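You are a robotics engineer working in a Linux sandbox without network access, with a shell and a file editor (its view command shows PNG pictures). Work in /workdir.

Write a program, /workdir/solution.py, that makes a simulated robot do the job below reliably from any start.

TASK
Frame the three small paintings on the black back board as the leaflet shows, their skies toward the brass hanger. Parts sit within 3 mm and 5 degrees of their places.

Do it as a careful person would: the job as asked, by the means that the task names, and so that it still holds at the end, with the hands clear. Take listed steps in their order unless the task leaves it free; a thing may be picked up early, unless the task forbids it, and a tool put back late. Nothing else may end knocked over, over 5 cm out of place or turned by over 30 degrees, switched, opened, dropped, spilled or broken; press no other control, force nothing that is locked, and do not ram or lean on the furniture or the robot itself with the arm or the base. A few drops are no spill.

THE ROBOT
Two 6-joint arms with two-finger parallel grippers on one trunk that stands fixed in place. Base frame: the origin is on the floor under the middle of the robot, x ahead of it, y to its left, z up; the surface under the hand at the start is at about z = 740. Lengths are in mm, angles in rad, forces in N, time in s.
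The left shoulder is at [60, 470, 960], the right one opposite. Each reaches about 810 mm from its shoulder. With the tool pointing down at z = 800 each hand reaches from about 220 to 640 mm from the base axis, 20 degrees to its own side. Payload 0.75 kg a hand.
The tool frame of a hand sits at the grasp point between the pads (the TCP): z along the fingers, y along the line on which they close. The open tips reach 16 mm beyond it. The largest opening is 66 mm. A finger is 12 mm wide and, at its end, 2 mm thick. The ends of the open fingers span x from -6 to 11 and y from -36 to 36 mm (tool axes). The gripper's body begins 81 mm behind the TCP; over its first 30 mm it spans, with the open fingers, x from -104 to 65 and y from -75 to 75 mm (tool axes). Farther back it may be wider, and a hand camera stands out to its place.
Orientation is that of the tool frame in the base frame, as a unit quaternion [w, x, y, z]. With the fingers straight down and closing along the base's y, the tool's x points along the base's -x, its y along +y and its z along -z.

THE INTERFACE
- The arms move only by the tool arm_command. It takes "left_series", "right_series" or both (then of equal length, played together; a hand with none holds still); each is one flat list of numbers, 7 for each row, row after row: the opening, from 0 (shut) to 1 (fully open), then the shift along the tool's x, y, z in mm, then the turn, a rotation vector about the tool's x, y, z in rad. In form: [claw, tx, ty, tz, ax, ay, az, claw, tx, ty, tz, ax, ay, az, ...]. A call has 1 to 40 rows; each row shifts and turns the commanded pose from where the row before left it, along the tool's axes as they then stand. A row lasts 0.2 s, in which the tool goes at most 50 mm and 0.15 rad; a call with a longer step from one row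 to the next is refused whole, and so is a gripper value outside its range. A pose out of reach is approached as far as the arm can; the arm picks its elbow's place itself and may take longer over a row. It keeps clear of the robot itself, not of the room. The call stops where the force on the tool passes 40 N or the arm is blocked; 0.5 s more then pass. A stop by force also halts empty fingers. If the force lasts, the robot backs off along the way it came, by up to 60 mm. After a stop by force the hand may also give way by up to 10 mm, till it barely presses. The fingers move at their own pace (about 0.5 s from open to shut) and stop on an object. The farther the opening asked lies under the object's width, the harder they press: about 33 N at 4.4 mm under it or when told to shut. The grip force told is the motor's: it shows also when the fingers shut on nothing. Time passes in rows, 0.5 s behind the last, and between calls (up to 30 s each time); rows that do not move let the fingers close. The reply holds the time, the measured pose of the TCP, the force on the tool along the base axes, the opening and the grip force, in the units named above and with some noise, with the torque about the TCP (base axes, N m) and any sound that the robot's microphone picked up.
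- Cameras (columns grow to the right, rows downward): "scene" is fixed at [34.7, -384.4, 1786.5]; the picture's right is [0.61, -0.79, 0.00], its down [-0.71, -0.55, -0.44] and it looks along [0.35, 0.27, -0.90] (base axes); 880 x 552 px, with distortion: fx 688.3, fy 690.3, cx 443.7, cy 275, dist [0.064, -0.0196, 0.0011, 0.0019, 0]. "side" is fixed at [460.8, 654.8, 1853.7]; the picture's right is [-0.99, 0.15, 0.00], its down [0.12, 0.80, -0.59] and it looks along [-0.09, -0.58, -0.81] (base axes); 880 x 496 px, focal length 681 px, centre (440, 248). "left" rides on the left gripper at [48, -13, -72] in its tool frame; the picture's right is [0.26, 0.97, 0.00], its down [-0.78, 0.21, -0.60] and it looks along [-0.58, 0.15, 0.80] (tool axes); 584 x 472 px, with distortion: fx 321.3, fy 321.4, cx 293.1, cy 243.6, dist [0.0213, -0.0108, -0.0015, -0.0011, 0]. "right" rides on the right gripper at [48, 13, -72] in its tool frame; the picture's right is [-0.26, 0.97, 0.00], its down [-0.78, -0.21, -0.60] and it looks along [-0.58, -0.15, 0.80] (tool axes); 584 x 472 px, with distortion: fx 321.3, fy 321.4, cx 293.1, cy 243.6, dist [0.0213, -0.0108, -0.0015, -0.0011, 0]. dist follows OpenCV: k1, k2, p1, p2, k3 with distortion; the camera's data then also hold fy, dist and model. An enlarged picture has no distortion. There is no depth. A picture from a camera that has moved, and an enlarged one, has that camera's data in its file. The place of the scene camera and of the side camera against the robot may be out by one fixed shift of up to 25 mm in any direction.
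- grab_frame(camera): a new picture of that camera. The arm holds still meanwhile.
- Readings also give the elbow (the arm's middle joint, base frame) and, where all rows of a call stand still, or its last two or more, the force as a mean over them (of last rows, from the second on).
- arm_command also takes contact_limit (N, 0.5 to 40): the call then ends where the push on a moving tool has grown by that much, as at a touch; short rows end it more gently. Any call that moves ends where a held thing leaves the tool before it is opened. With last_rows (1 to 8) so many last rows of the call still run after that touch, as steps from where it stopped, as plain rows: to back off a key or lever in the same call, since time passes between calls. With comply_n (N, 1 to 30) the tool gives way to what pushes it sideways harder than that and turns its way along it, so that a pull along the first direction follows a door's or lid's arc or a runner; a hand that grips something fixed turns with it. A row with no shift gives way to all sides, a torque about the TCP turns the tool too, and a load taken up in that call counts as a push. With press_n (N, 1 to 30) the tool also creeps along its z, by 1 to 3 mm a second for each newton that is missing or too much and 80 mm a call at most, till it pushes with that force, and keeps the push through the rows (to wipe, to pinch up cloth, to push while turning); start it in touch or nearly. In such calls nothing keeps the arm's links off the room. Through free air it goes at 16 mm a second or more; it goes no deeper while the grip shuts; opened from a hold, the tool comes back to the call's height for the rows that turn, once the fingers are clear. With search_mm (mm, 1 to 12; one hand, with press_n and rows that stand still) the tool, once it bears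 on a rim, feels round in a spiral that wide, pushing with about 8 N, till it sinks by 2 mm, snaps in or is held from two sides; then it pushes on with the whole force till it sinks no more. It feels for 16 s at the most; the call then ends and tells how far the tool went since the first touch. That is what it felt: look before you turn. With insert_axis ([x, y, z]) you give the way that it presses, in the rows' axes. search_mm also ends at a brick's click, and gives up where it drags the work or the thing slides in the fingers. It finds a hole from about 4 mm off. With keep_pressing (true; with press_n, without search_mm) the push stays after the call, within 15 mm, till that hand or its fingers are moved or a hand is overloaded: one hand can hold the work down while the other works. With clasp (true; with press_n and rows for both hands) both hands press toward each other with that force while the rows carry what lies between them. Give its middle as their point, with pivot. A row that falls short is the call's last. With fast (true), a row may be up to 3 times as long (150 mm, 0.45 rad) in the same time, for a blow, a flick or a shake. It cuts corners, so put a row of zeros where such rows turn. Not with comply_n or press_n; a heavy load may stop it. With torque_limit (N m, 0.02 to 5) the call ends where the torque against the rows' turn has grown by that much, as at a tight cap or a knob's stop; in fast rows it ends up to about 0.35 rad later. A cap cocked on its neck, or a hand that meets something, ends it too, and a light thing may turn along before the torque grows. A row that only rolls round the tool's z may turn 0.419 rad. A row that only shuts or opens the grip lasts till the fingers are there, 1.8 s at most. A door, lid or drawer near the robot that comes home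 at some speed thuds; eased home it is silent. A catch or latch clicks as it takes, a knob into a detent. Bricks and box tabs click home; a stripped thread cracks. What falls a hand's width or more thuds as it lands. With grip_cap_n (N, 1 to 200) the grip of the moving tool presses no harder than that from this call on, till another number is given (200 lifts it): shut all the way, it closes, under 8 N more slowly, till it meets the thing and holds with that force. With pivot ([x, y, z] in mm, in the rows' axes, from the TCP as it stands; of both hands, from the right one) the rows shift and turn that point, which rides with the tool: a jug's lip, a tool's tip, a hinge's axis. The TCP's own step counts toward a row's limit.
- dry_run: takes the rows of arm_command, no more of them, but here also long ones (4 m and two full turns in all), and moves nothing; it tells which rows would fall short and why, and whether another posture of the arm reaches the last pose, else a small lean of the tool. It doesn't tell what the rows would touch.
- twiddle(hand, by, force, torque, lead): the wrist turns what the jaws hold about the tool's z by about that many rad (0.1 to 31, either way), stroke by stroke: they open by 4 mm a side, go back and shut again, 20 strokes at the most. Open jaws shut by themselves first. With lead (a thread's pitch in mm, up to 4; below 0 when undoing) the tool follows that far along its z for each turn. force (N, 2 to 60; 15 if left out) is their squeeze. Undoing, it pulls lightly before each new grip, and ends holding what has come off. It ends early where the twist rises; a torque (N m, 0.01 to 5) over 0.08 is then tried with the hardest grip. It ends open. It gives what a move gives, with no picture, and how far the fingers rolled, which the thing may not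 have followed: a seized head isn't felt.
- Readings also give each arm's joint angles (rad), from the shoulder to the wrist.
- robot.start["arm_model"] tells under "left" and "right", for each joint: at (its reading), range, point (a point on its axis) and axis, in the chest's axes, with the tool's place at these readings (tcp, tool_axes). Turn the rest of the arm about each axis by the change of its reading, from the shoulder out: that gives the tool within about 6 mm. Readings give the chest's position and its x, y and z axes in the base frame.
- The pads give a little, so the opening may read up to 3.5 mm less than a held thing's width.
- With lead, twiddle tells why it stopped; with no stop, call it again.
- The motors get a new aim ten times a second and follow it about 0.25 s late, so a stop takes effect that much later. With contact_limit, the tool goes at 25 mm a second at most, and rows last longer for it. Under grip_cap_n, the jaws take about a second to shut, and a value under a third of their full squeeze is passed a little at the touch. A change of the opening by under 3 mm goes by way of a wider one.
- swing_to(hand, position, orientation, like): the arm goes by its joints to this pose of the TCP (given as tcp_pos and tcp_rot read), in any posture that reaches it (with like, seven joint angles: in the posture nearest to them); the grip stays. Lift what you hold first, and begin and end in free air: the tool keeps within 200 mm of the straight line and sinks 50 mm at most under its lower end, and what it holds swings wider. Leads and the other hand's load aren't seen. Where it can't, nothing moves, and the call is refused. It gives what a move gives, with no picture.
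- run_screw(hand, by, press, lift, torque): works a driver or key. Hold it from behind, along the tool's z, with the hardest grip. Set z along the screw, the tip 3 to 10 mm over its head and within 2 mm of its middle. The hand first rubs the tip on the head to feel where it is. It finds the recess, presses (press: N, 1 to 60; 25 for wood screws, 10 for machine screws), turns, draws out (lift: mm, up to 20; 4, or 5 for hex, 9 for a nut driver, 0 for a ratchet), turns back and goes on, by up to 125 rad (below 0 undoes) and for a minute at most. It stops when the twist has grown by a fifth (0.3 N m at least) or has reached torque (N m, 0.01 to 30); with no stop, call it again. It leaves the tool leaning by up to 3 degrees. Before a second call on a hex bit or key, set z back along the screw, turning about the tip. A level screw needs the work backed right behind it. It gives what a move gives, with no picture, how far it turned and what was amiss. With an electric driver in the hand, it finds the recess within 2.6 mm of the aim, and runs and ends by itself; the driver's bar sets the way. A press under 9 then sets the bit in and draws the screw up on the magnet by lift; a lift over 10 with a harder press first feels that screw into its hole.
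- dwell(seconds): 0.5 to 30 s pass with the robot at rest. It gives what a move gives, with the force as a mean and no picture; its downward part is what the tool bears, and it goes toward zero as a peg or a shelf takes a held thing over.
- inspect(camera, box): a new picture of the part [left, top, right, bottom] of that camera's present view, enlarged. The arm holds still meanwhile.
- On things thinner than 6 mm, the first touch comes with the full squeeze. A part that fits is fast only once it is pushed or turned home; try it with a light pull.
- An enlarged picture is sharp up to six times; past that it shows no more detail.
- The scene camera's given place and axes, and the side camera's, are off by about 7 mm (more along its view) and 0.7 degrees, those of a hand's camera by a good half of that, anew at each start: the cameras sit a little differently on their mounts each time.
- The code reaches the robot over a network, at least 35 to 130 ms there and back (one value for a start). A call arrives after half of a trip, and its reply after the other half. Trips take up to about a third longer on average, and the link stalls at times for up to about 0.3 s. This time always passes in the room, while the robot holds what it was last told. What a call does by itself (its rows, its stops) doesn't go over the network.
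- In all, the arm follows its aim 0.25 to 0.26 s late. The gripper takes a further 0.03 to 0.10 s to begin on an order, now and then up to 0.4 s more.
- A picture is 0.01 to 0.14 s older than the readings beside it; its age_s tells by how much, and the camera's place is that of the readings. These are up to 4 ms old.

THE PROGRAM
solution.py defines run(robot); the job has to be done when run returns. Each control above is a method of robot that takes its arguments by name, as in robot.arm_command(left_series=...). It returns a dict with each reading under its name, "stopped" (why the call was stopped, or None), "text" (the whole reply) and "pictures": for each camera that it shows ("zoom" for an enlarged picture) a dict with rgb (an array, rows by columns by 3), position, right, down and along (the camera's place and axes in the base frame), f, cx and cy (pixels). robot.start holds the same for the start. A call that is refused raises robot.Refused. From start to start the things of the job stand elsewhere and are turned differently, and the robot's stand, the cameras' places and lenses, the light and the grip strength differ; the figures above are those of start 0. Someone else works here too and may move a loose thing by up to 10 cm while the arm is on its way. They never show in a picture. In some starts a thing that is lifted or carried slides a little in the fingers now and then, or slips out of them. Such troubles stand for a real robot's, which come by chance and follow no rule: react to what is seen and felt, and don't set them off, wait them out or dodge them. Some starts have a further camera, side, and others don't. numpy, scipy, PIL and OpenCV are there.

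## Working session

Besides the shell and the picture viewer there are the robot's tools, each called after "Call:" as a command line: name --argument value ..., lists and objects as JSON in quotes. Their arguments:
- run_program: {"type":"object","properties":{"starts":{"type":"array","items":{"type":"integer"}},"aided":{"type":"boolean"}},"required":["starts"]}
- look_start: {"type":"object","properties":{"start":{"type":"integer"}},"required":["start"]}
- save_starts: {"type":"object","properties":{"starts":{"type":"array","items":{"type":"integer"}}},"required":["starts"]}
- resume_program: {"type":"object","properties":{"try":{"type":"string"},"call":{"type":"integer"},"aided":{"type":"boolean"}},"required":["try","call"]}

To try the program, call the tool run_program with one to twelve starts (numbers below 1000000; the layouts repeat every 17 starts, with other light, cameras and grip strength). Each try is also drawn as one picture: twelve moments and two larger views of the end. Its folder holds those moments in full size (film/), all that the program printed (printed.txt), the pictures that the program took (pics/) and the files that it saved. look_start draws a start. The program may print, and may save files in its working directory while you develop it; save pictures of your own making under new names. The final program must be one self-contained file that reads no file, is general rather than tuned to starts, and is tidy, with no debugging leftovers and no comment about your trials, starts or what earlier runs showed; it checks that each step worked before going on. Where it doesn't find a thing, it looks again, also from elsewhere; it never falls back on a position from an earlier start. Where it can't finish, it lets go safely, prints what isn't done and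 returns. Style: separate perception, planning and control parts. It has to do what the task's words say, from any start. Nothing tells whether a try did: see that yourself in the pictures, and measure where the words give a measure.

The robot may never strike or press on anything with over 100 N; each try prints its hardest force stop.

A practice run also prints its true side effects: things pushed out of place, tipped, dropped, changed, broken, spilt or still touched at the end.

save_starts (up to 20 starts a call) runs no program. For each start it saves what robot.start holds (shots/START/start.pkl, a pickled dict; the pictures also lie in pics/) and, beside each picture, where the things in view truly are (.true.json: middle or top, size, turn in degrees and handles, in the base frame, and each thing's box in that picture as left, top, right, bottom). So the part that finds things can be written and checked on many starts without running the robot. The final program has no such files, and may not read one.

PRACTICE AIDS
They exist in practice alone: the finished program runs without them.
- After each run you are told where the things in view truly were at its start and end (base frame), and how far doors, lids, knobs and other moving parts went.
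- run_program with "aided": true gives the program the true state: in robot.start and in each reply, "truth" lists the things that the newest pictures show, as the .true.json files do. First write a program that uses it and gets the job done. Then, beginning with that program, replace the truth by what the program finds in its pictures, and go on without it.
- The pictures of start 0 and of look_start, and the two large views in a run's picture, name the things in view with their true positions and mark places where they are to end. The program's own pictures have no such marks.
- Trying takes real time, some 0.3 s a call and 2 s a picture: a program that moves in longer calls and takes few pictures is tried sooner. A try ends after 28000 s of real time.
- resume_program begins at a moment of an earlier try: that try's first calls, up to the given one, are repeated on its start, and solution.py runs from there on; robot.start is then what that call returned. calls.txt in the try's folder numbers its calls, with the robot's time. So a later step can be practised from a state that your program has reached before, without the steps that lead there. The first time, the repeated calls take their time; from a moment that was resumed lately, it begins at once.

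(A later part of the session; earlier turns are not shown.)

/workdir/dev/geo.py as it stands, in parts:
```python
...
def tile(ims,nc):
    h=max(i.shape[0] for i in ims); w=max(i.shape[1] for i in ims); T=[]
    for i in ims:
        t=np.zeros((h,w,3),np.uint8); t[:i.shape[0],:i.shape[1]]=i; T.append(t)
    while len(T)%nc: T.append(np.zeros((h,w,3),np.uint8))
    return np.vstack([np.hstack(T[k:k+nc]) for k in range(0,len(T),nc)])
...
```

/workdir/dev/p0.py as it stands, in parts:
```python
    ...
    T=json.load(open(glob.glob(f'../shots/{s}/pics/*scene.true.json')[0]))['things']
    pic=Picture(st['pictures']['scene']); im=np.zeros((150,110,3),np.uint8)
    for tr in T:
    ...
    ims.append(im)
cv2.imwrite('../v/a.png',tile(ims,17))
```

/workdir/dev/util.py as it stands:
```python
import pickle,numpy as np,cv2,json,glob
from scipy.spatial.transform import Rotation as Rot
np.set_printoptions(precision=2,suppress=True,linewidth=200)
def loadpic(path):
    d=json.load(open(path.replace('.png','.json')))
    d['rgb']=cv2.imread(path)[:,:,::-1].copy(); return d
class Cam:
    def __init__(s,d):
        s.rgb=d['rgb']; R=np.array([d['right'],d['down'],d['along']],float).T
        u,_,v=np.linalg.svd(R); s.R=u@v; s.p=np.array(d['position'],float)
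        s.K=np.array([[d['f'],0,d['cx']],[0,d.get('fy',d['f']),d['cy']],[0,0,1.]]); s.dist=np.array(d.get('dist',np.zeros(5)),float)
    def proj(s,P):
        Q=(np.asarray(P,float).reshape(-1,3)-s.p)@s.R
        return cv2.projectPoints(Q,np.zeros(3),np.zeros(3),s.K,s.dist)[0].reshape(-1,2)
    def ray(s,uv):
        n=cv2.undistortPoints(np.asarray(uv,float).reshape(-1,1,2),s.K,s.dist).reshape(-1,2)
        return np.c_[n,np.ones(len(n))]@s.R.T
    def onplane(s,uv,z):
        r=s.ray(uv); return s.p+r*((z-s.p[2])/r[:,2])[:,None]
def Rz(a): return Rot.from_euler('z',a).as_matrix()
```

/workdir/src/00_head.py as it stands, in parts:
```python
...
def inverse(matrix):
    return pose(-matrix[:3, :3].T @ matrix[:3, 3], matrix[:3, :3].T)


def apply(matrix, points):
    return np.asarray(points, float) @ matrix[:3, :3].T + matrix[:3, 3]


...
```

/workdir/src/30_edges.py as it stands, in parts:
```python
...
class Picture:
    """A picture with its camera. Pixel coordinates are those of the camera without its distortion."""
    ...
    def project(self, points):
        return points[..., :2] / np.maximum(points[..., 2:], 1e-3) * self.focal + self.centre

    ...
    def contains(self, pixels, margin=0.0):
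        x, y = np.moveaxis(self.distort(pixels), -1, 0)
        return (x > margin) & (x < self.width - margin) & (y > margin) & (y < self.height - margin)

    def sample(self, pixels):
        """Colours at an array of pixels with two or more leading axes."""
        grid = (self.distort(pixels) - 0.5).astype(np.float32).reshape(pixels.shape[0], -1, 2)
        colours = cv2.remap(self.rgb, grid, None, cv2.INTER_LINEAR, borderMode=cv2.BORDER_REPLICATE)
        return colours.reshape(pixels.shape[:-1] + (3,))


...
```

Call:
run_program --starts '[18,19,20,21,22,23,24,25,26,27,28,29]' --aided true

```text
start 18: the program ran to its end; ended at 17 s after 13 calls; force stops 0; side effects: none; picture: runs/009_start18/film.png
truly, at the start (base frame, mm): back board middle [498.0, -74.0, 750.0], turned -5.0 degrees; forest painting middle [579.0, 124.0, 749.0], turned -86.0 degrees; lake painting middle [332.0, 124.0, 749.0], turned 72.0 degrees; field painting middle [575.0, 284.0, 749.0], turned 54.0 degrees; long frame moulding middle [298.0, -64.0, 751.0], turned -99.0 degrees; long frame moulding middle [585.0, -449.0, 751.0], turned 2.0 degrees; short frame moulding middle [442.0, -237.0, 751.0], turned 17.0 degrees; short frame moulding middle [368.0, -341.0, 751.0], turned -10.0 degrees
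truly, at the end (base frame, mm): back board middle [498.0, -74.0, 750.0], turned -5.0 degrees; forest painting middle [579.0, 124.0, 749.0], turned -86.0 degrees; lake painting middle [332.0, 124.0, 749.0], turned 72.0 degrees; field painting middle [575.0, 284.0, 749.0], turned 54.0 degrees; long frame moulding middle [298.0, -64.0, 751.0], turned -99.0 degrees; long frame moulding middle [585.0, -449.0, 751.0], turned 2.0 degrees; short frame moulding middle [442.0, -237.0, 751.0], turned 17.0 degrees; short frame moulding middle [368.0, -341.0, 751.0], turned -10.0 degrees
left t 3.1 lag [ 2.1 12.1  2.4 -0.   1.6  2.1] q [-1.05 -0.43  1.99 -0.    1.58  0.  ] [-1.044, -0.415, 0.0, 1.993, 0.0, 1.581, 0.002] None []
right t 5.7 lag [ 5.2 12.4  2.8 -0.5 -6.2  0.7] q [-1.05 -0.43  1.99  0.    1.58  0.  ] [-1.042, -0.415, 0.0, 1.993, 0.0, 1.573, 0.002] None []
left t 8.1 lag [-3.7 13.8  0.4  5.   8.5 -4.9] q [ 0.32 -0.44  2.17 -0.1   1.13  0.35] [0.316, -0.428, 0.0, 2.166, -0.098, 1.141, 0.346] None []
left t 9.7 lag [-0.   5.7 13.   5.7  0.8 -3. ] q [ 1.02  0.15  1.55 -0.26  1.29  1.07] [1.016, 0.152, 0.0, 1.562, -0.258, 1.295, 1.066] None []
left t 12.8 lag [ 4.8 18.  -2.2 -4.5  0.1  4.8] q [-1.05 -0.43  1.99 -0.    1.58  0.  ] [-1.042, -0.41, 0.0, 1.99, -0.005, 1.578, 0.005] None []
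right t 15.1 lag [-7.9 15.7 -0.8  3.2  8.3 -2.5] q [ 0.32 -0.44  2.17 -0.1   1.13  0.35] [0.314, -0.426, 0.0, 2.164, -0.101, 1.143, 0.349] None []
right t 16.7 lag [ -2.6   4.   12.6  10.3  -0.8 -10.7] q [ 1.02  0.15  1.55 -0.26  1.29  1.07] [1.012, 0.15, 0.0, 1.562, -0.255, 1.293, 1.059] None []
5.4, -2.1]
right_ft_torque: [0.19, -0.05, 0.05]
right_gripper_width: 66.1
right_finger_force: 0.1
right_joint angles: [1.012, 0.15, 0.0, 1.562, -0.255, 1.293, 1.059]
right_elbow: [115.5, -381.0, 1247.0]
chest position: [0.1, 0.0, 959.8]
chest axes: [[1.0, 0.0, 0.0], [0.0, 1.0, 0.0], [0.0, 0.0, 1.0]]

start 19: the program ran to its end; ended at 17 s after 13 calls; force stops 0; side effects: none; picture: runs/009_start19/film.png
truly, at the start (base frame, mm): back board middle [448.0, -130.0, 750.0], turned -90.0 degrees; forest painting middle [434.0, 77.0, 749.0], turned -90.0 degrees; lake painting middle [282.0, 50.0, 749.0], turned -44.0 degrees; field painting middle [356.0, 188.0, 749.0], turned 23.0 degrees; long frame moulding middle [260.0, -175.0, 751.0], turned -100.0 degrees; long frame moulding middle [403.0, -514.0, 751.0], turned -167.0 degrees; short frame moulding middle [589.0, -121.0, 751.0], turned 101.0 degrees; short frame moulding middle [501.0, -426.0, 751.0], turned -5.0 degrees; leaflet middle [754.0, -213.0, 873.0], turned -95.0 degrees
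truly, at the end (base frame, mm): back board middle [448.0, -130.0, 750.0], turned -90.0 degrees; forest painting middle [434.0, 77.0, 749.0], turned -90.0 degrees; lake painting middle [282.0, 50.0, 749.0], turned -44.0 degrees; field painting middle [356.0, 188.0, 749.0], turned 23.0 degrees; long frame moulding middle [260.0, -175.0, 751.0], turned -100.0 degrees; long frame moulding middle [403.0, -514.0, 751.0], turned -167.0 degrees; short frame moulding middle [589.0, -121.0, 751.0], turned 101.0 degrees; short frame moulding middle [501.0, -426.0, 751.0], turned -5.0 degrees
left t 3.2 lag [ 2.2 15.2 -1.3 -2.1  5.7 -2.2] q [-1.05 -0.43  1.99 -0.    1.58  0.  ] [-1.044, -0.41, 0.0, 1.99, -0.002, 1.585, -0.002] None []
right t 5.6 lag [ 1.6 14.4  0.6 -0.8 -1.6 -2.8] q [-1.05 -0.43  1.99  0.    1.58  0.  ] [-1.044, -0.414, 0.0, 1.991, -0.002, 1.576, 0.0] None []
left t 8.0 lag [-3.6  2.6 -0.3  4.   5.8 -2.9] q [ 0.32 -0.44  2.17 -0.1   1.13  0.35] [0.318, -0.438, 0.0, 2.164, -0.099, 1.14, 0.347] None []
left t 9.6 lag [ -4.4   3.   17.2  13.7  -2.6 -10.5] q [ 1.02  0.15  1.55 -0.26  1.29  1.07] [1.012, 0.15, 0.0, 1.566, -0.251, 1.293, 1.059] None []
left t 12.7 lag [ 2.4 16.3 -0.9 -1.8 -0.3 -2. ] q [-1.05 -0.43  1.99 -0.    1.58  0.  ] [-1.045, -0.41, 0.0, 1.99, -0.002, 1.578, -0.003] None []
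right t 14.9 lag [-2.9 16.2 -2.1  2.   7.5 -3.2] q [ 0.32 -0.44  2.17 -0.1   1.13  0.35] [0.316, -0.426, 0.0, 2.164, -0.099, 1.141, 0.346] None []
right t 16.5 lag [-1.9  5.4 14.   8.7 -1.1 -5.2] q [ 1.02  0.15  1.55 -0.26  1.29  1.07] [1.014, 0.152, 0.0, 1.562, -0.255, 1.295, 1.061] None []
6.9, -2.7]
right_ft_torque: [0.2, 0.01, 0.05]
right_gripper_width: 66.0
right_finger_force: 0.0
right_joint angles: [1.014, 0.152, 0.0, 1.562, -0.255, 1.295, 1.061]
right_elbow: [115.4, -383.6, 1249.1]
chest position: [-0.0, 0.1, 960.0]
chest axes: [[1.0, 0.0, 0.0], [0.0, 1.0, 0.0], [0.0, 0.0, 1.0]]

start 20: the program ran to its end; ended at 18 s after 13 calls; force stops 0; side effects: none; picture: runs/009_start20/film.png
truly, at the start (base frame, mm): back board middle [517.0, -7.0, 750.0], turned -172.0 degrees; forest painting middle [602.0, 234.0, 749.0], turned 163.0 degrees; lake painting middle [428.0, 234.0, 749.0], turned -52.0 degrees; field painting middle [435.0, 366.0, 749.0], turned -73.0 degrees; long frame moulding middle [289.0, -24.0, 751.0], turned -87.0 degrees; long frame moulding middle [610.0, -404.0, 751.0], turned 118.0 degrees; short frame moulding middle [518.0, -205.0, 751.0], turned -7.0 degrees; short frame moulding middle [405.0, -301.0, 751.0], turned 160.0 degrees
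truly, at the end (base frame, mm): back board middle [517.0, -7.0, 750.0], turned -172.0 degrees; forest painting middle [602.0, 234.0, 749.0], turned 163.0 degrees; lake painting middle [428.0, 234.0, 749.0], turned -52.0 degrees; field painting middle [435.0, 366.0, 749.0], turned -73.0 degrees; long frame moulding middle [289.0, -24.0, 751.0], turned -87.0 degrees; long frame moulding middle [610.0, -404.0, 751.0], turned 118.0 degrees; short frame moulding middle [518.0, -205.0, 751.0], turned -7.0 degrees; short frame moulding middle [405.0, -301.0, 751.0], turned 160.0 degrees
left t 3.0 lag [ 3.6 14.4  0.  -1.   3.5 -0.8] q [-1.05 -0.43  1.99 -0.    1.58  0.  ] [-1.042, -0.412, 0.0, 1.991, -0.002, 1.581, 0.0] None []
right t 6.0 lag [ 4.9 15.6 -2.6 -1.7  2.2  5. ] q [-1.05 -0.43  1.99  0.    1.58  0.  ] [-1.042, -0.41, 0.0, 1.988, -0.002, 1.581, 0.005] None []
left t 8.7 lag [-3.2 12.9 -0.7  4.5  8.5 -6.4] q [ 0.32 -0.44  2.17 -0.1   1.13  0.35] [0.318, -0.428, 0.0, 2.164, -0.101, 1.143, 0.347] None []
left t 10.5 lag [ 2.5  4.2 15.1  4.5  2.4 -2.4] q [ 1.02  0.15  1.55 -0.26  1.29  1.07] [1.018, 0.15, 0.0, 1.564, -0.258, 1.297, 1.065] None []
left t 13.8 lag [ 4.7 11.   2.2 -4.  -6.3  3. ] q [-1.05 -0.43  1.99 -0.    1.58  0.  ] [-1.042, -0.415, 0.0, 1.993, -0.003, 1.571, 0.003] None []
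right t 16.2 lag [ 0.  13.5 -1.4 -0.3  6.   0.4] q [ 0.32 -0.44  2.17 -0.1   1.13  0.35] [0.319, -0.428, 0.0, 2.164, -0.103, 1.14, 0.347] None []
right t 18.0 lag [-0.1  3.6 15.9  6.1 -0.7 -8.9] q [ 1.02  0.15  1.55 -0.26  1.29  1.07] [1.016, 0.15, 0.0, 1.566, -0.257, 1.295, 1.059] None []
.4, -3.1]
right_ft_torque: [0.19, -0.02, 0.06]
right_gripper_width: 66.2
right_finger_force: 0.1
right_joint angles: [1.016, 0.15, 0.0, 1.566, -0.257, 1.295, 1.059]
right_elbow: [115.8, -379.3, 1246.8]
chest position: [0.0, -0.0, 960.0]
chest axes: [[1.0, 0.0, 0.0], [0.0, 1.0, 0.0], [0.0, 0.0, 1.0]]

start 21: the program ran to its end; ended at 17 s after 13 calls; force stops 0; side effects: none; picture: runs/009_start21/film.png
truly, at the start (base frame, mm): back board middle [531.0, -84.0, 750.0], turned -112.0 degrees; forest painting middle [343.0, 288.0, 749.0], turned 29.0 degrees; lake painting middle [332.0, 185.0, 749.0], turned 91.0 degrees; field painting middle [567.0, 163.0, 749.0], turned 125.0 degrees; long frame moulding middle [349.0, -162.0, 751.0], turned -95.0 degrees; long frame moulding middle [495.0, -470.0, 751.0], turned 139.0 degrees; short frame moulding middle [563.0, -278.0, 751.0], turned 176.0 degrees; short frame moulding middle [505.0, -335.0, 751.0], turned 2.0 degrees
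truly, at the end (base frame, mm): back board middle [531.0, -84.0, 750.0], turned -112.0 degrees; forest painting middle [343.0, 288.0, 749.0], turned 29.0 degrees; lake painting middle [332.0, 185.0, 749.0], turned 91.0 degrees; field painting middle [567.0, 163.0, 749.0], turned 125.0 degrees; long frame moulding middle [349.0, -162.0, 751.0], turned -95.0 degrees; long frame moulding middle [495.0, -470.0, 751.0], turned 139.0 degrees; short frame moulding middle [563.0, -278.0, 751.0], turned 176.0 degrees; short frame moulding middle [505.0, -335.0, 751.0], turned 2.0 degrees
left t 3.2 lag [ 5.7 14.8  0.  -2.7  2.1  7.5] q [-1.05 -0.43  1.99 -0.    1.58  0.  ] [-1.042, -0.412, 0.0, 1.99, -0.002, 1.581, 0.005] None []
right t 5.9 lag [ 1.2 13.3  0.5 -0.   2.4  3. ] q [-1.05 -0.43  1.99  0.    1.58  0.  ] [-1.045, -0.414, 0.0, 1.991, 0.0, 1.581, 0.003] None []
left t 8.3 lag [-3.1 12.5  2.1  2.6  2.5 -3.3] q [ 0.32 -0.44  2.17 -0.1   1.13  0.35] [0.318, -0.429, 0.0, 2.168, -0.101, 1.138, 0.347] None []
left t 10.0 lag [-0.3  2.8 18.2  4.9 -4.5 -4.2] q [ 1.02  0.15  1.55 -0.26  1.29  1.07] [1.014, 0.15, 0.0, 1.566, -0.258, 1.292, 1.063] None []
left t 13.2 lag [ 4.6 15.1  0.4 -4.2 -4.   6.4] q [-1.05 -0.43  1.99 -0.    1.58  0.  ] [-1.042, -0.41, 0.0, 1.99, -0.003, 1.576, 0.007] None []
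right t 15.4 lag [-6.8 13.1 -1.4  6.5  6.3 -8.5] q [ 0.32 -0.44  2.17 -0.1   1.13  0.35] [0.312, -0.428, 0.0, 2.164, -0.096, 1.14, 0.34] None []
right t 17.1 lag [-0.2  1.  19.3  7.7 -4.5 -4.7] q [ 1.02  0.15  1.55 -0.26  1.29  1.07] [1.014, 0.147, 0.0, 1.569, -0.255, 1.29, 1.061] None []
.7, -3.0]
right_ft_torque: [0.22, 0.02, 0.04]
right_gripper_width: 66.0
right_finger_force: 0.0
right_joint angles: [1.014, 0.147, 0.0, 1.569, -0.255, 1.29, 1.061]
right_elbow: [113.2, -383.6, 1248.9]
chest position: [-0.1, -0.1, 960.0]
chest axes: [[1.0, 0.0, 0.0], [0.0, 1.0, 0.0], [0.0, 0.0, 1.0]]

start 22: the program ran to its end; ended at 15 s after 13 calls; force stops 0; side effects: none; picture: runs/009_start22/film.png
truly, at the start (base frame, mm): back board middle [539.0, -155.0, 750.0], turned 22.0 degrees; forest painting middle [536.0, 91.0, 749.0], turned -61.0 degrees; lake painting middle [528.0, 217.0, 749.0], turned 77.0 degrees; field painting middle [674.0, 256.0, 749.0], turned 96.0 degrees; long frame moulding middle [517.0, 14.0, 751.0], turned -178.0 degrees; long frame moulding middle [580.0, -532.0, 751.0], turned 23.0 degrees; short frame moulding middle [540.0, -329.0, 751.0], turned 4.0 degrees; short frame moulding middle [426.0, -425.0, 751.0], turned -12.0 degrees
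truly, at the end (base frame, mm): back board middle [539.0, -155.0, 750.0], turned 22.0 degrees; forest painting middle [536.0, 91.0, 749.0], turned -61.0 degrees; lake painting middle [528.0, 217.0, 749.0], turned 77.0 degrees; field painting middle [674.0, 256.0, 749.0], turned 96.0 degrees; long frame moulding middle [517.0, 14.0, 751.0], turned -178.0 degrees; long frame moulding middle [580.0, -532.0, 751.0], turned 23.0 degrees; short frame moulding middle [540.0, -329.0, 751.0], turned 4.0 degrees; short frame moulding middle [426.0, -425.0, 751.0], turned -12.0 degrees
left t 1.3 lag [ 2.4 12.5 -2.3 -1.3 -4.  -6.5] q [-1.05 -0.43  1.99 -0.    1.58  0.  ] [-1.045, -0.414, 0.0, 1.988, 0.0, 1.576, -0.007] None []
right t 3.8 lag [ 1.1 15.2 -0.3 -2.5 -2.4  1.1] q [-1.05 -0.43  1.99  0.    1.58  0.  ] [-1.045, -0.412, 0.0, 1.991, -0.002, 1.576, 0.0] None []
left t 6.2 lag [-2.9  4.  -1.   3.5  5.3  0. ] q [ 0.32 -0.44  2.17 -0.1   1.13  0.35] [0.316, -0.438, 0.0, 2.164, -0.098, 1.14, 0.347] None []
left t 7.8 lag [ 0.3  3.3 16.6  5.7 -0.5 -4.4] q [ 1.02  0.15  1.55 -0.26  1.29  1.07] [1.014, 0.148, 0.0, 1.567, -0.257, 1.293, 1.061] None []
left t 10.9 lag [ 6.8 13.7  0.1 -3.2 -4.1  2.4] q [-1.05 -0.43  1.99 -0.    1.58  0.  ] [-1.04, -0.415, 0.0, 1.991, -0.003, 1.574, 0.003] None []
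right t 13.2 lag [-7.  13.6  1.5  6.2  2.9 -6.2] q [ 0.32 -0.44  2.17 -0.1   1.13  0.35] [0.314, -0.426, 0.0, 2.168, -0.098, 1.136, 0.346] None []
right t 14.8 lag [-3.3  4.2 15.6 10.7 -0.9 -6.9] q [ 1.02  0.15  1.55 -0.26  1.29  1.07] [1.012, 0.148, 0.0, 1.566, -0.253, 1.293, 1.059] None []
.5, -3.5]
right_ft_torque: [0.2, -0.05, 0.08]
right_gripper_width: 66.0
right_finger_force: 0.1
right_joint angles: [1.012, 0.148, 0.0, 1.566, -0.253, 1.293, 1.059]
right_elbow: [111.5, -383.8, 1247.8]
chest position: [0.1, -0.2, 960.0]
chest axes: [[1.0, 0.0, 0.0], [0.0, 1.0, 0.0], [0.0, 0.0, 1.0]]

start 23: the program ran to its end; ended at 17 s after 13 calls; force stops 0; side effects: none; picture: runs/009_start23/film.png
truly, at the start (base frame, mm): back board middle [522.0, -46.0, 750.0], turned -85.0 degrees; forest painting middle [443.0, 223.0, 749.0], turned 83.0 degrees; lake painting middle [375.0, 339.0, 749.0], turned 138.0 degrees; field painting middle [522.0, 360.0, 749.0], turned 58.0 degrees; long frame moulding middle [316.0, 30.0, 751.0], turned -87.0 degrees; long frame moulding middle [380.0, -429.0, 751.0], turned 130.0 degrees; short frame moulding middle [504.0, -232.0, 751.0], turned -5.0 degrees; short frame moulding middle [357.0, -213.0, 751.0], turned 86.0 degrees
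truly, at the end (base frame, mm): back board middle [522.0, -46.0, 750.0], turned -85.0 degrees; forest painting middle [443.0, 223.0, 749.0], turned 83.0 degrees; lake painting middle [375.0, 339.0, 749.0], turned 138.0 degrees; field painting middle [522.0, 360.0, 749.0], turned 58.0 degrees; long frame moulding middle [316.0, 30.0, 751.0], turned -87.0 degrees; long frame moulding middle [380.0, -429.0, 751.0], turned 130.0 degrees; short frame moulding middle [504.0, -232.0, 751.0], turned -5.0 degrees; short frame moulding middle [357.0, -213.0, 751.0], turned 86.0 degrees
left t 3.0 lag [ 4.6 11.5  2.5  0.2 -2.3  1.8] q [-1.05 -0.43  1.99 -0.    1.58  0.  ] [-1.042, -0.417, 0.0, 1.995, 0.0, 1.574, 0.0] None []
right t 5.9 lag [-0.  16.  -0.9  0.6  3.8 -2.7] q [-1.05 -0.43  1.99  0.    1.58  0.  ] [-1.045, -0.41, 0.0, 1.99, 0.0, 1.583, -0.002] None []
left t 8.3 lag [-2.1 15.1 -0.6  0.7  5.4  0.1] q [ 0.32 -0.44  2.17 -0.1   1.13  0.35] [0.318, -0.426, 0.0, 2.164, -0.101, 1.14, 0.349] None []
left t 10.0 lag [-0.3  4.7 14.7  4.8 -2.4 -0.5] q [ 1.02  0.15  1.55 -0.26  1.29  1.07] [1.016, 0.148, 0.0, 1.567, -0.258, 1.29, 1.068] None []
left t 13.1 lag [ 6.4 15.6 -1.4 -3.4 -0.1  6.4] q [-1.05 -0.43  1.99 -0.    1.58  0.  ] [-1.04, -0.412, 0.0, 1.991, -0.003, 1.578, 0.005] None []
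right t 15.4 lag [-2.4 11.3 -0.4  0.5  6.9 -2.4] q [ 0.32 -0.44  2.17 -0.1   1.13  0.35] [0.318, -0.429, 0.0, 2.164, -0.101, 1.141, 0.346] None []
right t 17.0 lag [-0.7  1.2 18.5  5.9 -4.7 -2.9] q [ 1.02  0.15  1.55 -0.26  1.29  1.07] [1.014, 0.148, 0.0, 1.566, -0.257, 1.292, 1.065] None []
.2, -1.9]
right_ft_torque: [0.16, -0.01, 0.05]
right_gripper_width: 66.1
right_finger_force: 0.1
right_joint angles: [1.014, 0.148, 0.0, 1.566, -0.257, 1.292, 1.065]
right_elbow: [113.6, -376.5, 1246.9]
chest position: [0.1, 0.0, 960.0]
chest axes: [[1.0, 0.0, 0.0], [0.0, 1.0, 0.0], [0.0, 0.0, 1.0]]

start 24: the program ran to its end; ended at 17 s after 13 calls; force stops 0; side effects: none; picture: runs/009_start24/film.png
truly, at the start (base frame, mm): back board middle [541.0, -25.0, 750.0], turned -97.0 degrees; forest painting middle [532.0, 198.0, 749.0], turned -110.0 degrees; lake painting middle [381.0, 198.0, 749.0], turned -124.0 degrees; field painting middle [687.0, 288.0, 749.0], turned -119.0 degrees; long frame moulding middle [346.0, -64.0, 751.0], turned 69.0 degrees; long frame moulding middle [583.0, -374.0, 751.0], turned -7.0 degrees; short frame moulding middle [542.0, -212.0, 751.0], turned -180.0 degrees; short frame moulding middle [420.0, -292.0, 751.0], turned 18.0 degrees
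truly, at the end (base frame, mm): back board middle [541.0, -25.0, 750.0], turned -97.0 degrees; forest painting middle [532.0, 198.0, 749.0], turned -110.0 degrees; lake painting middle [381.0, 198.0, 749.0], turned -124.0 degrees; field painting middle [687.0, 288.0, 749.0], turned -119.0 degrees; long frame moulding middle [346.0, -64.0, 751.0], turned 69.0 degrees; long frame moulding middle [583.0, -374.0, 751.0], turned -7.0 degrees; short frame moulding middle [542.0, -212.0, 751.0], turned -180.0 degrees; short frame moulding middle [420.0, -292.0, 751.0], turned 18.0 degrees
left t 2.8 lag [-1.1 12.1  3.   1.2 -5.2 -1. ] q [-1.05 -0.43  1.99 -0.    1.58  0.  ] [-1.045, -0.414, 0.0, 1.993, 0.0, 1.574, 0.0] None []
right t 5.6 lag [ 7.1 13.6  2.2 -1.   2.   2.7] q [-1.05 -0.43  1.99  0.    1.58  0.  ] [-1.038, -0.414, 0.0, 1.993, -0.002, 1.581, 0.003] None []
left t 8.2 lag [-3.9 13.7  0.1  4.6  6.9 -7. ] q [ 0.32 -0.44  2.17 -0.1   1.13  0.35] [0.316, -0.428, 0.0, 2.166, -0.098, 1.14, 0.342] None []
left t 9.9 lag [ -3.3   3.   13.9  12.1  -0.3 -11.8] q [ 1.02  0.15  1.55 -0.26  1.29  1.07] [1.012, 0.148, 0.0, 1.564, -0.251, 1.295, 1.056] None []
left t 13.1 lag [ 4.7 12.6  3.  -1.5 -4.9  3. ] q [-1.05 -0.43  1.99 -0.    1.58  0.  ] [-1.042, -0.415, 0.0, 1.995, -0.002, 1.573, 0.003] None []
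right t 15.5 lag [-0.4  8.2  4.1 -1.5  4.2  4.5] q [ 0.32 -0.44  2.17 -0.1   1.13  0.35] [0.319, -0.431, 0.0, 2.169, -0.103, 1.138, 0.354] None []
right t 17.2 lag [-1.3  1.2 19.7  7.8 -5.4 -5.7] q [ 1.02  0.15  1.55 -0.26  1.29  1.07] [1.014, 0.147, 0.0, 1.569, -0.257, 1.29, 1.063] None []
-5.5, -2.4]
right_ft_torque: [0.0, 0.03, 0.02]
right_gripper_width: 65.9
right_finger_force: 0.1
right_joint angles: [1.014, 0.147, 0.0, 1.569, -0.257, 1.29, 1.063]
right_elbow: [112.9, -381.6, 1249.6]
chest position: [-0.0, 0.1, 960.1]
chest axes: [[1.0, 0.0, 0.0], [0.0, 1.0, 0.0], [0.0, 0.0, 1.0]]

start 25: the program ran to its end; ended at 17 s after 13 calls; force stops 0; side effects: none; picture: runs/009_start25/film.png
truly, at the start (base frame, mm): back board middle [528.0, -69.0, 750.0], turned -85.0 degrees; forest painting middle [426.0, 172.0, 749.0], turned -151.0 degrees; lake painting middle [454.0, 291.0, 749.0], turned 89.0 degrees; field painting middle [580.0, 265.0, 749.0], turned 152.0 degrees; long frame moulding middle [319.0, -101.0, 751.0], turned -83.0 degrees; long frame moulding middle [428.0, -437.0, 751.0], turned -176.0 degrees; short frame moulding middle [470.0, -295.0, 751.0], turned 4.0 degrees; short frame moulding middle [536.0, -378.0, 751.0], turned 4.0 degrees
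truly, at the end (base frame, mm): back board middle [528.0, -69.0, 750.0], turned -85.0 degrees; forest painting middle [426.0, 172.0, 749.0], turned -151.0 degrees; lake painting middle [454.0, 291.0, 749.0], turned 89.0 degrees; field painting middle [580.0, 265.0, 749.0], turned 152.0 degrees; long frame moulding middle [319.0, -101.0, 751.0], turned -83.0 degrees; long frame moulding middle [428.0, -437.0, 751.0], turned -176.0 degrees; short frame moulding middle [470.0, -295.0, 751.0], turned 4.0 degrees; short frame moulding middle [536.0, -378.0, 751.0], turned 4.0 degrees
left t 3.0 lag [ 4.1 10.1  3.9 -1.8  1.1  2.3] q [-1.05 -0.43  1.99 -0.    1.58  0.  ] [-1.044, -0.417, 0.0, 1.995, -0.002, 1.578, 0.0] None []
right t 5.9 lag [ 2.6 11.8  0.3 -0.8  1.3  0.9] q [-1.05 -0.43  1.99  0.    1.58  0.  ] [-1.042, -0.417, 0.0, 1.993, -0.002, 1.58, 0.003] None []
left t 8.4 lag [-0.5 15.7 -1.4  1.   7.6  1.5] q [ 0.32 -0.44  2.17 -0.1   1.13  0.35] [0.319, -0.426, 0.0, 2.164, -0.101, 1.141, 0.353] None []
left t 10.0 lag [-0.7  5.5 10.8  8.6  6.5 -5.3] q [ 1.02  0.15  1.55 -0.26  1.29  1.07] [1.016, 0.152, 0.0, 1.56, -0.257, 1.3, 1.061] None []
left t 13.2 lag [ 7.  14.2 -0.6 -5.2 -0.5  4.3] q [-1.05 -0.43  1.99 -0.    1.58  0.  ] [-1.04, -0.412, 0.0, 1.99, -0.005, 1.58, 0.002] None []
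right t 15.4 lag [-4.8 12.7  1.6  2.8  2.8 -3.1] q [ 0.32 -0.44  2.17 -0.1   1.13  0.35] [0.314, -0.428, 0.0, 2.166, -0.099, 1.138, 0.346] None []
right t 17.1 lag [-1.5  3.2 17.3  8.6 -2.1 -4.5] q [ 1.02  0.15  1.55 -0.26  1.29  1.07] [1.014, 0.15, 0.0, 1.566, -0.257, 1.293, 1.065] None []
-6.8, -3.1]
right_ft_torque: [0.13, 0.03, 0.02]
right_gripper_width: 65.8
right_finger_force: 0.1
right_joint angles: [1.014, 0.15, 0.0, 1.566, -0.257, 1.293, 1.065]
right_elbow: [115.9, -385.0, 1248.3]
chest position: [0.1, 0.1, 959.9]
chest axes: [[1.0, 0.0, 0.0], [0.0, 1.0, 0.0], [0.0, 0.0, 1.0]]

start 26: the program ran to its end; ended at 17 s after 13 calls; force stops 0; side effects: none; picture: runs/009_start26/film.png
truly, at the start (base frame, mm): back board middle [492.0, -102.0, 750.0], turned -97.0 degrees; forest painting middle [402.0, 180.0, 749.0], turned -25.0 degrees; lake painting middle [373.0, 304.0, 749.0], turned -122.0 degrees; field painting middle [550.0, 193.0, 749.0], turned -72.0 degrees; long frame moulding middle [261.0, -55.0, 751.0], turned -87.0 degrees; long frame moulding middle [318.0, -484.0, 751.0], turned 126.0 degrees; short frame moulding middle [508.0, -276.0, 751.0], turned 3.0 degrees; short frame moulding middle [344.0, -191.0, 751.0], turned -87.0 degrees; leaflet middle [748.0, -31.0, 873.0], turned -87.0 degrees
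truly, at the end (base frame, mm): back board middle [492.0, -102.0, 750.0], turned -97.0 degrees; forest painting middle [402.0, 180.0, 749.0], turned -25.0 degrees; lake painting middle [373.0, 304.0, 749.0], turned -122.0 degrees; field painting middle [550.0, 193.0, 749.0], turned -72.0 degrees; long frame moulding middle [261.0, -55.0, 751.0], turned -87.0 degrees; long frame moulding middle [318.0, -484.0, 751.0], turned 126.0 degrees; short frame moulding middle [508.0, -276.0, 751.0], turned 3.0 degrees; short frame moulding middle [344.0, -191.0, 751.0], turned -87.0 degrees
left t 3.0 lag [-3.6 15.6  1.3  4.6 -5.  -5.3] q [-1.05 -0.43  1.99 -0.    1.58  0.  ] [-1.049, -0.412, 0.0, 1.991, 0.003, 1.574, -0.003] None []
right t 5.7 lag [-1.3 12.7  0.5  2.2 -5.1 -1.3] q [-1.05 -0.43  1.99  0.    1.58  0.  ] [-1.047, -0.414, 0.0, 1.991, 0.002, 1.573, -0.002] None []
left t 8.1 lag [-7.4 11.2  0.4  6.   4.4 -8.9] q [ 0.32 -0.44  2.17 -0.1   1.13  0.35] [0.312, -0.429, 0.0, 2.164, -0.096, 1.14, 0.342] None []
left t 9.7 lag [-1.3  5.1 15.1  7.2 -3.5 -9.8] q [ 1.02  0.15  1.55 -0.26  1.29  1.07] [1.014, 0.15, 0.0, 1.566, -0.257, 1.29, 1.058] None []
left t 12.8 lag [-0.2 14.2 -0.6  2.9 -2.7 -0.1] q [-1.05 -0.43  1.99 -0.    1.58  0.  ] [-1.047, -0.414, 0.0, 1.991, 0.003, 1.576, 0.0] None []
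right t 15.0 lag [-3.4  3.4 -0.9  3.3  5.8  1.6] q [ 0.32 -0.44  2.17 -0.1   1.13  0.35] [0.316, -0.438, 0.0, 2.164, -0.099, 1.14, 0.351] None []
right t 16.6 lag [-1.1  3.9 16.7  9.2  0.8 -2.6] q [ 1.02  0.15  1.55 -0.26  1.29  1.07] [1.014, 0.152, 0.0, 1.564, -0.255, 1.297, 1.063] None []
4, -3.0]
right_ft_torque: [0.15, -0.01, 0.05]
right_gripper_width: 65.9
right_finger_force: 0.0
right_joint angles: [1.014, 0.152, 0.0, 1.564, -0.255, 1.297, 1.063]
right_elbow: [117.3, -383.8, 1248.6]
chest position: [-0.1, 0.0, 960.0]
chest axes: [[1.0, 0.0, 0.0], [0.0, 1.0, 0.0], [0.0, 0.0, 1.0]]

start 27: the program ran to its end; ended at 17 s after 13 calls; force stops 0; side effects: none; picture: runs/009_start27/film.png
truly, at the start (base frame, mm): back board middle [512.0, -86.0, 750.0], turned -86.0 degrees; forest painting middle [503.0, 112.0, 749.0], turned 79.0 degrees; lake painting middle [443.0, 262.0, 749.0], turned -51.0 degrees; field painting middle [698.0, 190.0, 749.0], turned -66.0 degrees; long frame moulding middle [342.0, -80.0, 751.0], turned -87.0 degrees; long frame moulding middle [559.0, -489.0, 751.0], turned 34.0 degrees; short frame moulding middle [468.0, -288.0, 751.0], turned 9.0 degrees; short frame moulding middle [434.0, -373.0, 751.0], turned 2.0 degrees
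truly, at the end (base frame, mm): back board middle [512.0, -86.0, 750.0], turned -86.0 degrees; forest painting middle [503.0, 112.0, 749.0], turned 79.0 degrees; lake painting middle [443.0, 262.0, 749.0], turned -51.0 degrees; field painting middle [698.0, 190.0, 749.0], turned -66.0 degrees; long frame moulding middle [342.0, -80.0, 751.0], turned -87.0 degrees; long frame moulding middle [559.0, -489.0, 751.0], turned 34.0 degrees; short frame moulding middle [468.0, -288.0, 751.0], turned 9.0 degrees; short frame moulding middle [434.0, -373.0, 751.0], turned 2.0 degrees
left t 3.0 lag [ 5.9 13.7  0.2 -1.7  1.3  4.2] q [-1.05 -0.43  1.99 -0.    1.58  0.  ] [-1.042, -0.414, 0.0, 1.991, -0.002, 1.58, 0.003] None []
right t 5.7 lag [ 5.1 14.3 -0.  -2.5 -1.9  6.9] q [-1.05 -0.43  1.99  0.    1.58  0.  ] [-1.042, -0.412, 0.0, 1.991, -0.002, 1.576, 0.007] None []
left t 8.2 lag [-0.9 13.3  3.2  1.3  1.1  3.5] q [ 0.32 -0.44  2.17 -0.1   1.13  0.35] [0.319, -0.428, 0.0, 2.168, -0.101, 1.136, 0.353] None []
left t 9.9 lag [-0.   2.1 18.5  6.7 -3.  -4.5] q [ 1.02  0.15  1.55 -0.26  1.29  1.07] [1.016, 0.148, 0.0, 1.567, -0.258, 1.293, 1.065] None []
left t 13.0 lag [ 2.9 12.3  1.5 -3.2 -4.2  2.9] q [-1.05 -0.43  1.99 -0.    1.58  0.  ] [-1.044, -0.414, 0.0, 1.991, -0.003, 1.576, 0.003] None []
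right t 15.3 lag [-2.2  7.7 -0.3  2.9  5.4 -0.9] q [ 0.32 -0.44  2.17 -0.1   1.13  0.35] [0.319, -0.433, 0.0, 2.164, -0.101, 1.14, 0.351] None []
right t 16.9 lag [ 1.5  5.4 14.8  4.7  1.  -5.1] q [ 1.02  0.15  1.55 -0.26  1.29  1.07] [1.016, 0.15, 0.0, 1.566, -0.258, 1.295, 1.061] None []
-6.4, -3.2]
right_ft_torque: [0.16, 0.0, 0.04]
right_gripper_width: 65.9
right_finger_force: 0.0
right_joint angles: [1.016, 0.15, 0.0, 1.566, -0.258, 1.295, 1.061]
right_elbow: [114.8, -384.0, 1247.3]
chest position: [0.0, -0.1, 960.1]
chest axes: [[1.0, 0.0, 0.0], [0.0, 1.0, 0.0], [0.0, 0.0, 1.0]]

start 28: the program ran to its end; ended at 17 s after 13 calls; force stops 0; side effects: none; picture: runs/009_start28/film.png
truly, at the start (base frame, mm): back board middle [503.0, -124.0, 750.0], turned 15.0 degrees; forest painting middle [416.0, 248.0, 749.0], turned 99.0 degrees; lake painting middle [460.0, 140.0, 749.0], turned 171.0 degrees; field painting middle [569.0, 90.0, 749.0], turned 120.0 degrees; long frame moulding middle [309.0, -44.0, 751.0], turned -96.0 degrees; long frame moulding middle [458.0, -573.0, 751.0], turned -33.0 degrees; short frame moulding middle [454.0, -314.0, 751.0], turned 175.0 degrees; short frame moulding middle [466.0, -444.0, 751.0], turned -14.0 degrees
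truly, at the end (base frame, mm): back board middle [503.0, -124.0, 750.0], turned 15.0 degrees; forest painting middle [416.0, 248.0, 749.0], turned 99.0 degrees; lake painting middle [460.0, 140.0, 749.0], turned 171.0 degrees; field painting middle [569.0, 90.0, 749.0], turned 120.0 degrees; long frame moulding middle [309.0, -44.0, 751.0], turned -96.0 degrees; long frame moulding middle [458.0, -573.0, 751.0], turned -33.0 degrees; short frame moulding middle [454.0, -314.0, 751.0], turned 175.0 degrees; short frame moulding middle [466.0, -444.0, 751.0], turned -14.0 degrees
left t 3.0 lag [ 5.4 13.3 -1.9 -2.5  1.   1. ] q [-1.05 -0.43  1.99 -0.    1.58  0.  ] [-1.042, -0.414, 0.0, 1.988, -0.002, 1.58, 0.0] None []
right t 5.4 lag [ 5.1 10.4  5.3 -0.5 -6.8  3.4] q [-1.05 -0.43  1.99  0.    1.58  0.  ] [-1.042, -0.415, 0.0, 1.995, 0.0, 1.573, 0.003] None []
left t 7.9 lag [ 0.4 11.4  1.6 -0.2  0.8  3. ] q [ 0.32 -0.44  2.17 -0.1   1.13  0.35] [0.319, -0.429, 0.0, 2.168, -0.101, 1.136, 0.353] None []
left t 9.5 lag [-0.9  5.7 13.7  6.8  2.1 -8.2] q [ 1.02  0.15  1.55 -0.26  1.29  1.07] [1.014, 0.152, 0.0, 1.564, -0.255, 1.295, 1.058] None []
left t 12.7 lag [ 2.9 16.  -1.  -2.5 -2.6  2.9] q [-1.05 -0.43  1.99 -0.    1.58  0.  ] [-1.044, -0.41, 0.0, 1.99, -0.003, 1.576, 0.003] None []
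right t 15.0 lag [-0.4 12.2  1.3  1.6  4.   1.6] q [ 0.32 -0.44  2.17 -0.1   1.13  0.35] [0.319, -0.429, 0.0, 2.166, -0.101, 1.138, 0.351] None []
right t 16.6 lag [ 1.6  4.4 15.9  4.7 -3.2 -2.5] q [ 1.02  0.15  1.55 -0.26  1.29  1.07] [1.016, 0.15, 0.0, 1.566, -0.258, 1.292, 1.066] None []
5.3, -2.3]
right_ft_torque: [0.16, 0.03, 0.04]
right_gripper_width: 66.1
right_finger_force: 0.1
right_joint angles: [1.016, 0.15, 0.0, 1.566, -0.258, 1.292, 1.066]
right_elbow: [114.9, -382.0, 1246.5]
chest position: [-0.0, 0.0, 960.1]
chest axes: [[1.0, 0.0, 0.0], [0.0, 1.0, 0.0], [0.0, 0.0, 1.0]]

start 29: the program ran to its end; ended at 18 s after 13 calls; force stops 0; side effects: none; picture: runs/009_start29/film.png
truly, at the start (base frame, mm): back board middle [466.0, 15.0, 750.0], turned 5.0 degrees; forest painting middle [608.0, 204.0, 749.0], turned 105.0 degrees; lake painting middle [407.0, 195.0, 749.0], turned 77.0 degrees; field painting middle [519.0, 321.0, 749.0], turned -151.0 degrees; long frame moulding middle [277.0, -11.0, 751.0], turned -89.0 degrees; long frame moulding middle [489.0, -388.0, 751.0], turned -10.0 degrees; short frame moulding middle [317.0, -274.0, 751.0], turned 89.0 degrees; short frame moulding middle [446.0, -177.0, 751.0], turned 27.0 degrees
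truly, at the end (base frame, mm): back board middle [466.0, 15.0, 750.0], turned 5.0 degrees; forest painting middle [608.0, 204.0, 749.0], turned 105.0 degrees; lake painting middle [407.0, 195.0, 749.0], turned 77.0 degrees; field painting middle [519.0, 321.0, 749.0], turned -151.0 degrees; long frame moulding middle [277.0, -11.0, 751.0], turned -89.0 degrees; long frame moulding middle [489.0, -388.0, 751.0], turned -10.0 degrees; short frame moulding middle [317.0, -274.0, 751.0], turned 89.0 degrees; short frame moulding middle [446.0, -177.0, 751.0], turned 27.0 degrees
left t 3.0 lag [ 3.5 17.2 -0.2 -1.3  5.3  1.7] q [-1.05 -0.43  1.99 -0.    1.58  0.  ] [-1.042, -0.412, 0.0, 1.991, -0.002, 1.581, 0.002] None []
right t 6.0 lag [ 1.8 13.9  2.6  1.9 -3.9  0.1] q [-1.05 -0.43  1.99  0.    1.58  0.  ] [-1.044, -0.414, 0.0, 1.993, 0.002, 1.573, 0.0] None []
left t 8.5 lag [-4.7 15.7  0.9  4.6  6.1 -1.6] q [ 0.32 -0.44  2.17 -0.1   1.13  0.35] [0.316, -0.426, 0.0, 2.166, -0.098, 1.14, 0.349] None []
left t 10.2 lag [-0.5  2.8 15.6  6.  -3.4 -3. ] q [ 1.02  0.15  1.55 -0.26  1.29  1.07] [1.016, 0.148, 0.0, 1.566, -0.258, 1.29, 1.065] None []
left t 13.4 lag [-0.1 11.2  5.1 -1.5 -5.6 -1.8] q [-1.05 -0.43  1.99 -0.    1.58  0.  ] [-1.047, -0.415, 0.0, 1.995, -0.002, 1.574, -0.002] None []
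right t 15.7 lag [-1.2 14.4  1.3  1.1  6.2  0.9] q [ 0.32 -0.44  2.17 -0.1   1.13  0.35] [0.319, -0.426, 0.0, 2.166, -0.101, 1.14, 0.351] None []
right t 17.4 lag [-0.9  4.6 12.   8.5  2.3 -0.9] q [ 1.02  0.15  1.55 -0.26  1.29  1.07] [1.014, 0.15, 0.0, 1.564, -0.255, 1.295, 1.066] None []
0, -3.4]
right_ft_torque: [0.22, -0.03, 0.03]
right_gripper_width: 66.0
right_finger_force: 0.0
right_joint angles: [1.014, 0.15, 0.0, 1.564, -0.255, 1.295, 1.066]
right_elbow: [113.9, -380.6, 1249.0]
chest position: [-0.3, -0.1, 960.0]
chest axes: [[1.0, 0.0, 0.0], [0.0, 1.0, 0.0], [0.0, 0.0, 1.0]]
```

```bash
cd /workdir; sed -i "/^    print(/d" solution.py
```

```text
(no output)
```

Call:
run_program --starts '[30,31,32,33]' --aided true

```text
start 30: the program ran to its end; ended at 18 s after 13 calls; force stops 0; side effects: none; picture: runs/010_start30/film.png
truly, at the start (base frame, mm): back board middle [521.0, -23.0, 750.0], turned -178.0 degrees; forest painting middle [588.0, 179.0, 749.0], turned -2.0 degrees; lake painting middle [421.0, 163.0, 749.0], turned -95.0 degrees; field painting middle [486.0, 288.0, 749.0], turned -168.0 degrees; long frame moulding middle [316.0, -96.0, 751.0], turned 104.0 degrees; long frame moulding middle [439.0, -289.0, 751.0], turned -2.0 degrees; short frame moulding middle [483.0, -199.0, 751.0], turned -177.0 degrees; short frame moulding middle [430.0, -347.0, 751.0], turned 1.0 degrees
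truly, at the end (base frame, mm): back board middle [521.0, -23.0, 750.0], turned -178.0 degrees; forest painting middle [588.0, 179.0, 749.0], turned -2.0 degrees; lake painting middle [421.0, 163.0, 749.0], turned -95.0 degrees; field painting middle [486.0, 288.0, 749.0], turned -168.0 degrees; long frame moulding middle [316.0, -96.0, 751.0], turned 104.0 degrees; long frame moulding middle [439.0, -289.0, 751.0], turned -2.0 degrees; short frame moulding middle [483.0, -199.0, 751.0], turned -177.0 degrees; short frame moulding middle [430.0, -347.0, 751.0], turned 1.0 degrees

start 31: the program ran to its end; ended at 17 s after 13 calls; force stops 0; side effects: none; picture: runs/010_start31/film.png
truly, at the start (base frame, mm): back board middle [578.0, -18.0, 750.0], turned -8.0 degrees; forest painting middle [676.0, 188.0, 749.0], turned -24.0 degrees; lake painting middle [549.0, 214.0, 749.0], turned 99.0 degrees; field painting middle [716.0, 349.0, 749.0], turned 22.0 degrees; long frame moulding middle [365.0, -70.0, 751.0], turned -99.0 degrees; long frame moulding middle [480.0, -419.0, 751.0], turned -176.0 degrees; short frame moulding middle [591.0, -231.0, 751.0], turned 30.0 degrees; short frame moulding middle [473.0, -353.0, 751.0], turned 179.0 degrees
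truly, at the end (base frame, mm): back board middle [578.0, -18.0, 750.0], turned -8.0 degrees; forest painting middle [676.0, 188.0, 749.0], turned -24.0 degrees; lake painting middle [549.0, 214.0, 749.0], turned 99.0 degrees; field painting middle [716.0, 349.0, 749.0], turned 22.0 degrees; long frame moulding middle [365.0, -70.0, 751.0], turned -99.0 degrees; long frame moulding middle [480.0, -419.0, 751.0], turned -176.0 degrees; short frame moulding middle [591.0, -231.0, 751.0], turned 30.0 degrees; short frame moulding middle [473.0, -353.0, 751.0], turned 179.0 degrees

start 32: the program ran to its end; ended at 18 s after 13 calls; force stops 0; side effects: none; picture: runs/010_start32/film.png
truly, at the start (base frame, mm): back board middle [492.0, -38.0, 750.0], turned -75.0 degrees; forest painting middle [539.0, 206.0, 749.0], turned 69.0 degrees; lake painting middle [347.0, 246.0, 749.0], turned -77.0 degrees; field painting middle [498.0, 361.0, 749.0], turned -89.0 degrees; long frame moulding middle [313.0, 1.0, 751.0], turned -80.0 degrees; long frame moulding middle [579.0, -454.0, 751.0], turned -112.0 degrees; short frame moulding middle [385.0, -231.0, 751.0], turned 6.0 degrees; short frame moulding middle [413.0, -320.0, 751.0], turned -6.0 degrees
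truly, at the end (base frame, mm): back board middle [492.0, -38.0, 750.0], turned -75.0 degrees; forest painting middle [539.0, 206.0, 749.0], turned 69.0 degrees; lake painting middle [347.0, 246.0, 749.0], turned -77.0 degrees; field painting middle [498.0, 361.0, 749.0], turned -89.0 degrees; long frame moulding middle [313.0, 1.0, 751.0], turned -80.0 degrees; long frame moulding middle [579.0, -454.0, 751.0], turned -112.0 degrees; short frame moulding middle [385.0, -231.0, 751.0], turned 6.0 degrees; short frame moulding middle [413.0, -320.0, 751.0], turned -6.0 degrees

start 33: the program ran to its end; ended at 18 s after 13 calls; force stops 0; side effects: none; picture: runs/010_start33/film.png
truly, at the start (base frame, mm): back board middle [475.0, -87.0, 750.0], turned -75.0 degrees; forest painting middle [336.0, 161.0, 749.0], turned -104.0 degrees; lake painting middle [344.0, 271.0, 749.0], turned -161.0 degrees; field painting middle [505.0, 286.0, 749.0], turned -47.0 degrees; long frame moulding middle [246.0, -67.0, 751.0], turned 89.0 degrees; long frame moulding middle [405.0, -496.0, 751.0], turned 67.0 degrees; short frame moulding middle [466.0, -297.0, 751.0], turned 3.0 degrees; short frame moulding middle [440.0, -342.0, 751.0], turned 0.0 degrees
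truly, at the end (base frame, mm): back board middle [475.0, -87.0, 750.0], turned -75.0 degrees; forest painting middle [336.0, 161.0, 749.0], turned -104.0 degrees; lake painting middle [344.0, 271.0, 749.0], turned -161.0 degrees; field painting middle [505.0, 286.0, 749.0], turned -47.0 degrees; long frame moulding middle [246.0, -67.0, 751.0], turned 89.0 degrees; long frame moulding middle [405.0, -496.0, 751.0], turned 67.0 degrees; short frame moulding middle [466.0, -297.0, 751.0], turned 3.0 degrees; short frame moulding middle [440.0, -342.0, 751.0], turned 0.0 degrees
```

```bash
cd /workdir/dev; cat > data.py <<'EOF'
import glob,pickle
def surveys(starts=range(17,34)):
    for s in starts:
        d=sorted(glob.glob(f'/workdir/runs/0(08|09|10)_start{s}'.replace('(08|09|10)','[01][089]')))[0]
        yield s,pickle.load(open(d+'/log.pkl','rb'))
EOF
cat > p1.py <<'EOF'
from geo import *
from data import *
ims=[]
for s,log in surveys():
    for t,e in log:
        if t=='scene':
            pic=Picture(e['pictures']['scene'])
            X,Y=np.meshgrid(np.arange(900,100,-3.),np.arange(600,-850,-3.),indexing='ij'); P=np.stack([X,Y,np.full_like(X,740)],-1)
            px=pic.project(apply(inverse(pic.told),P))
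            im=(pic.sample(px)*pic.contains(px)[...,None]).astype(np.uint8)[:,:,::-1].copy()
            cv2.putText(im,str(s)+(' S' if any(t=='side' for t,_ in log) else ''),(5,20),0,0.6,(0,0,255),2); ims.append(im)
cv2.imwrite('../v/a.png',tile(ims,4))
EOF
python3 p1.py
```

```text
(no output)
```

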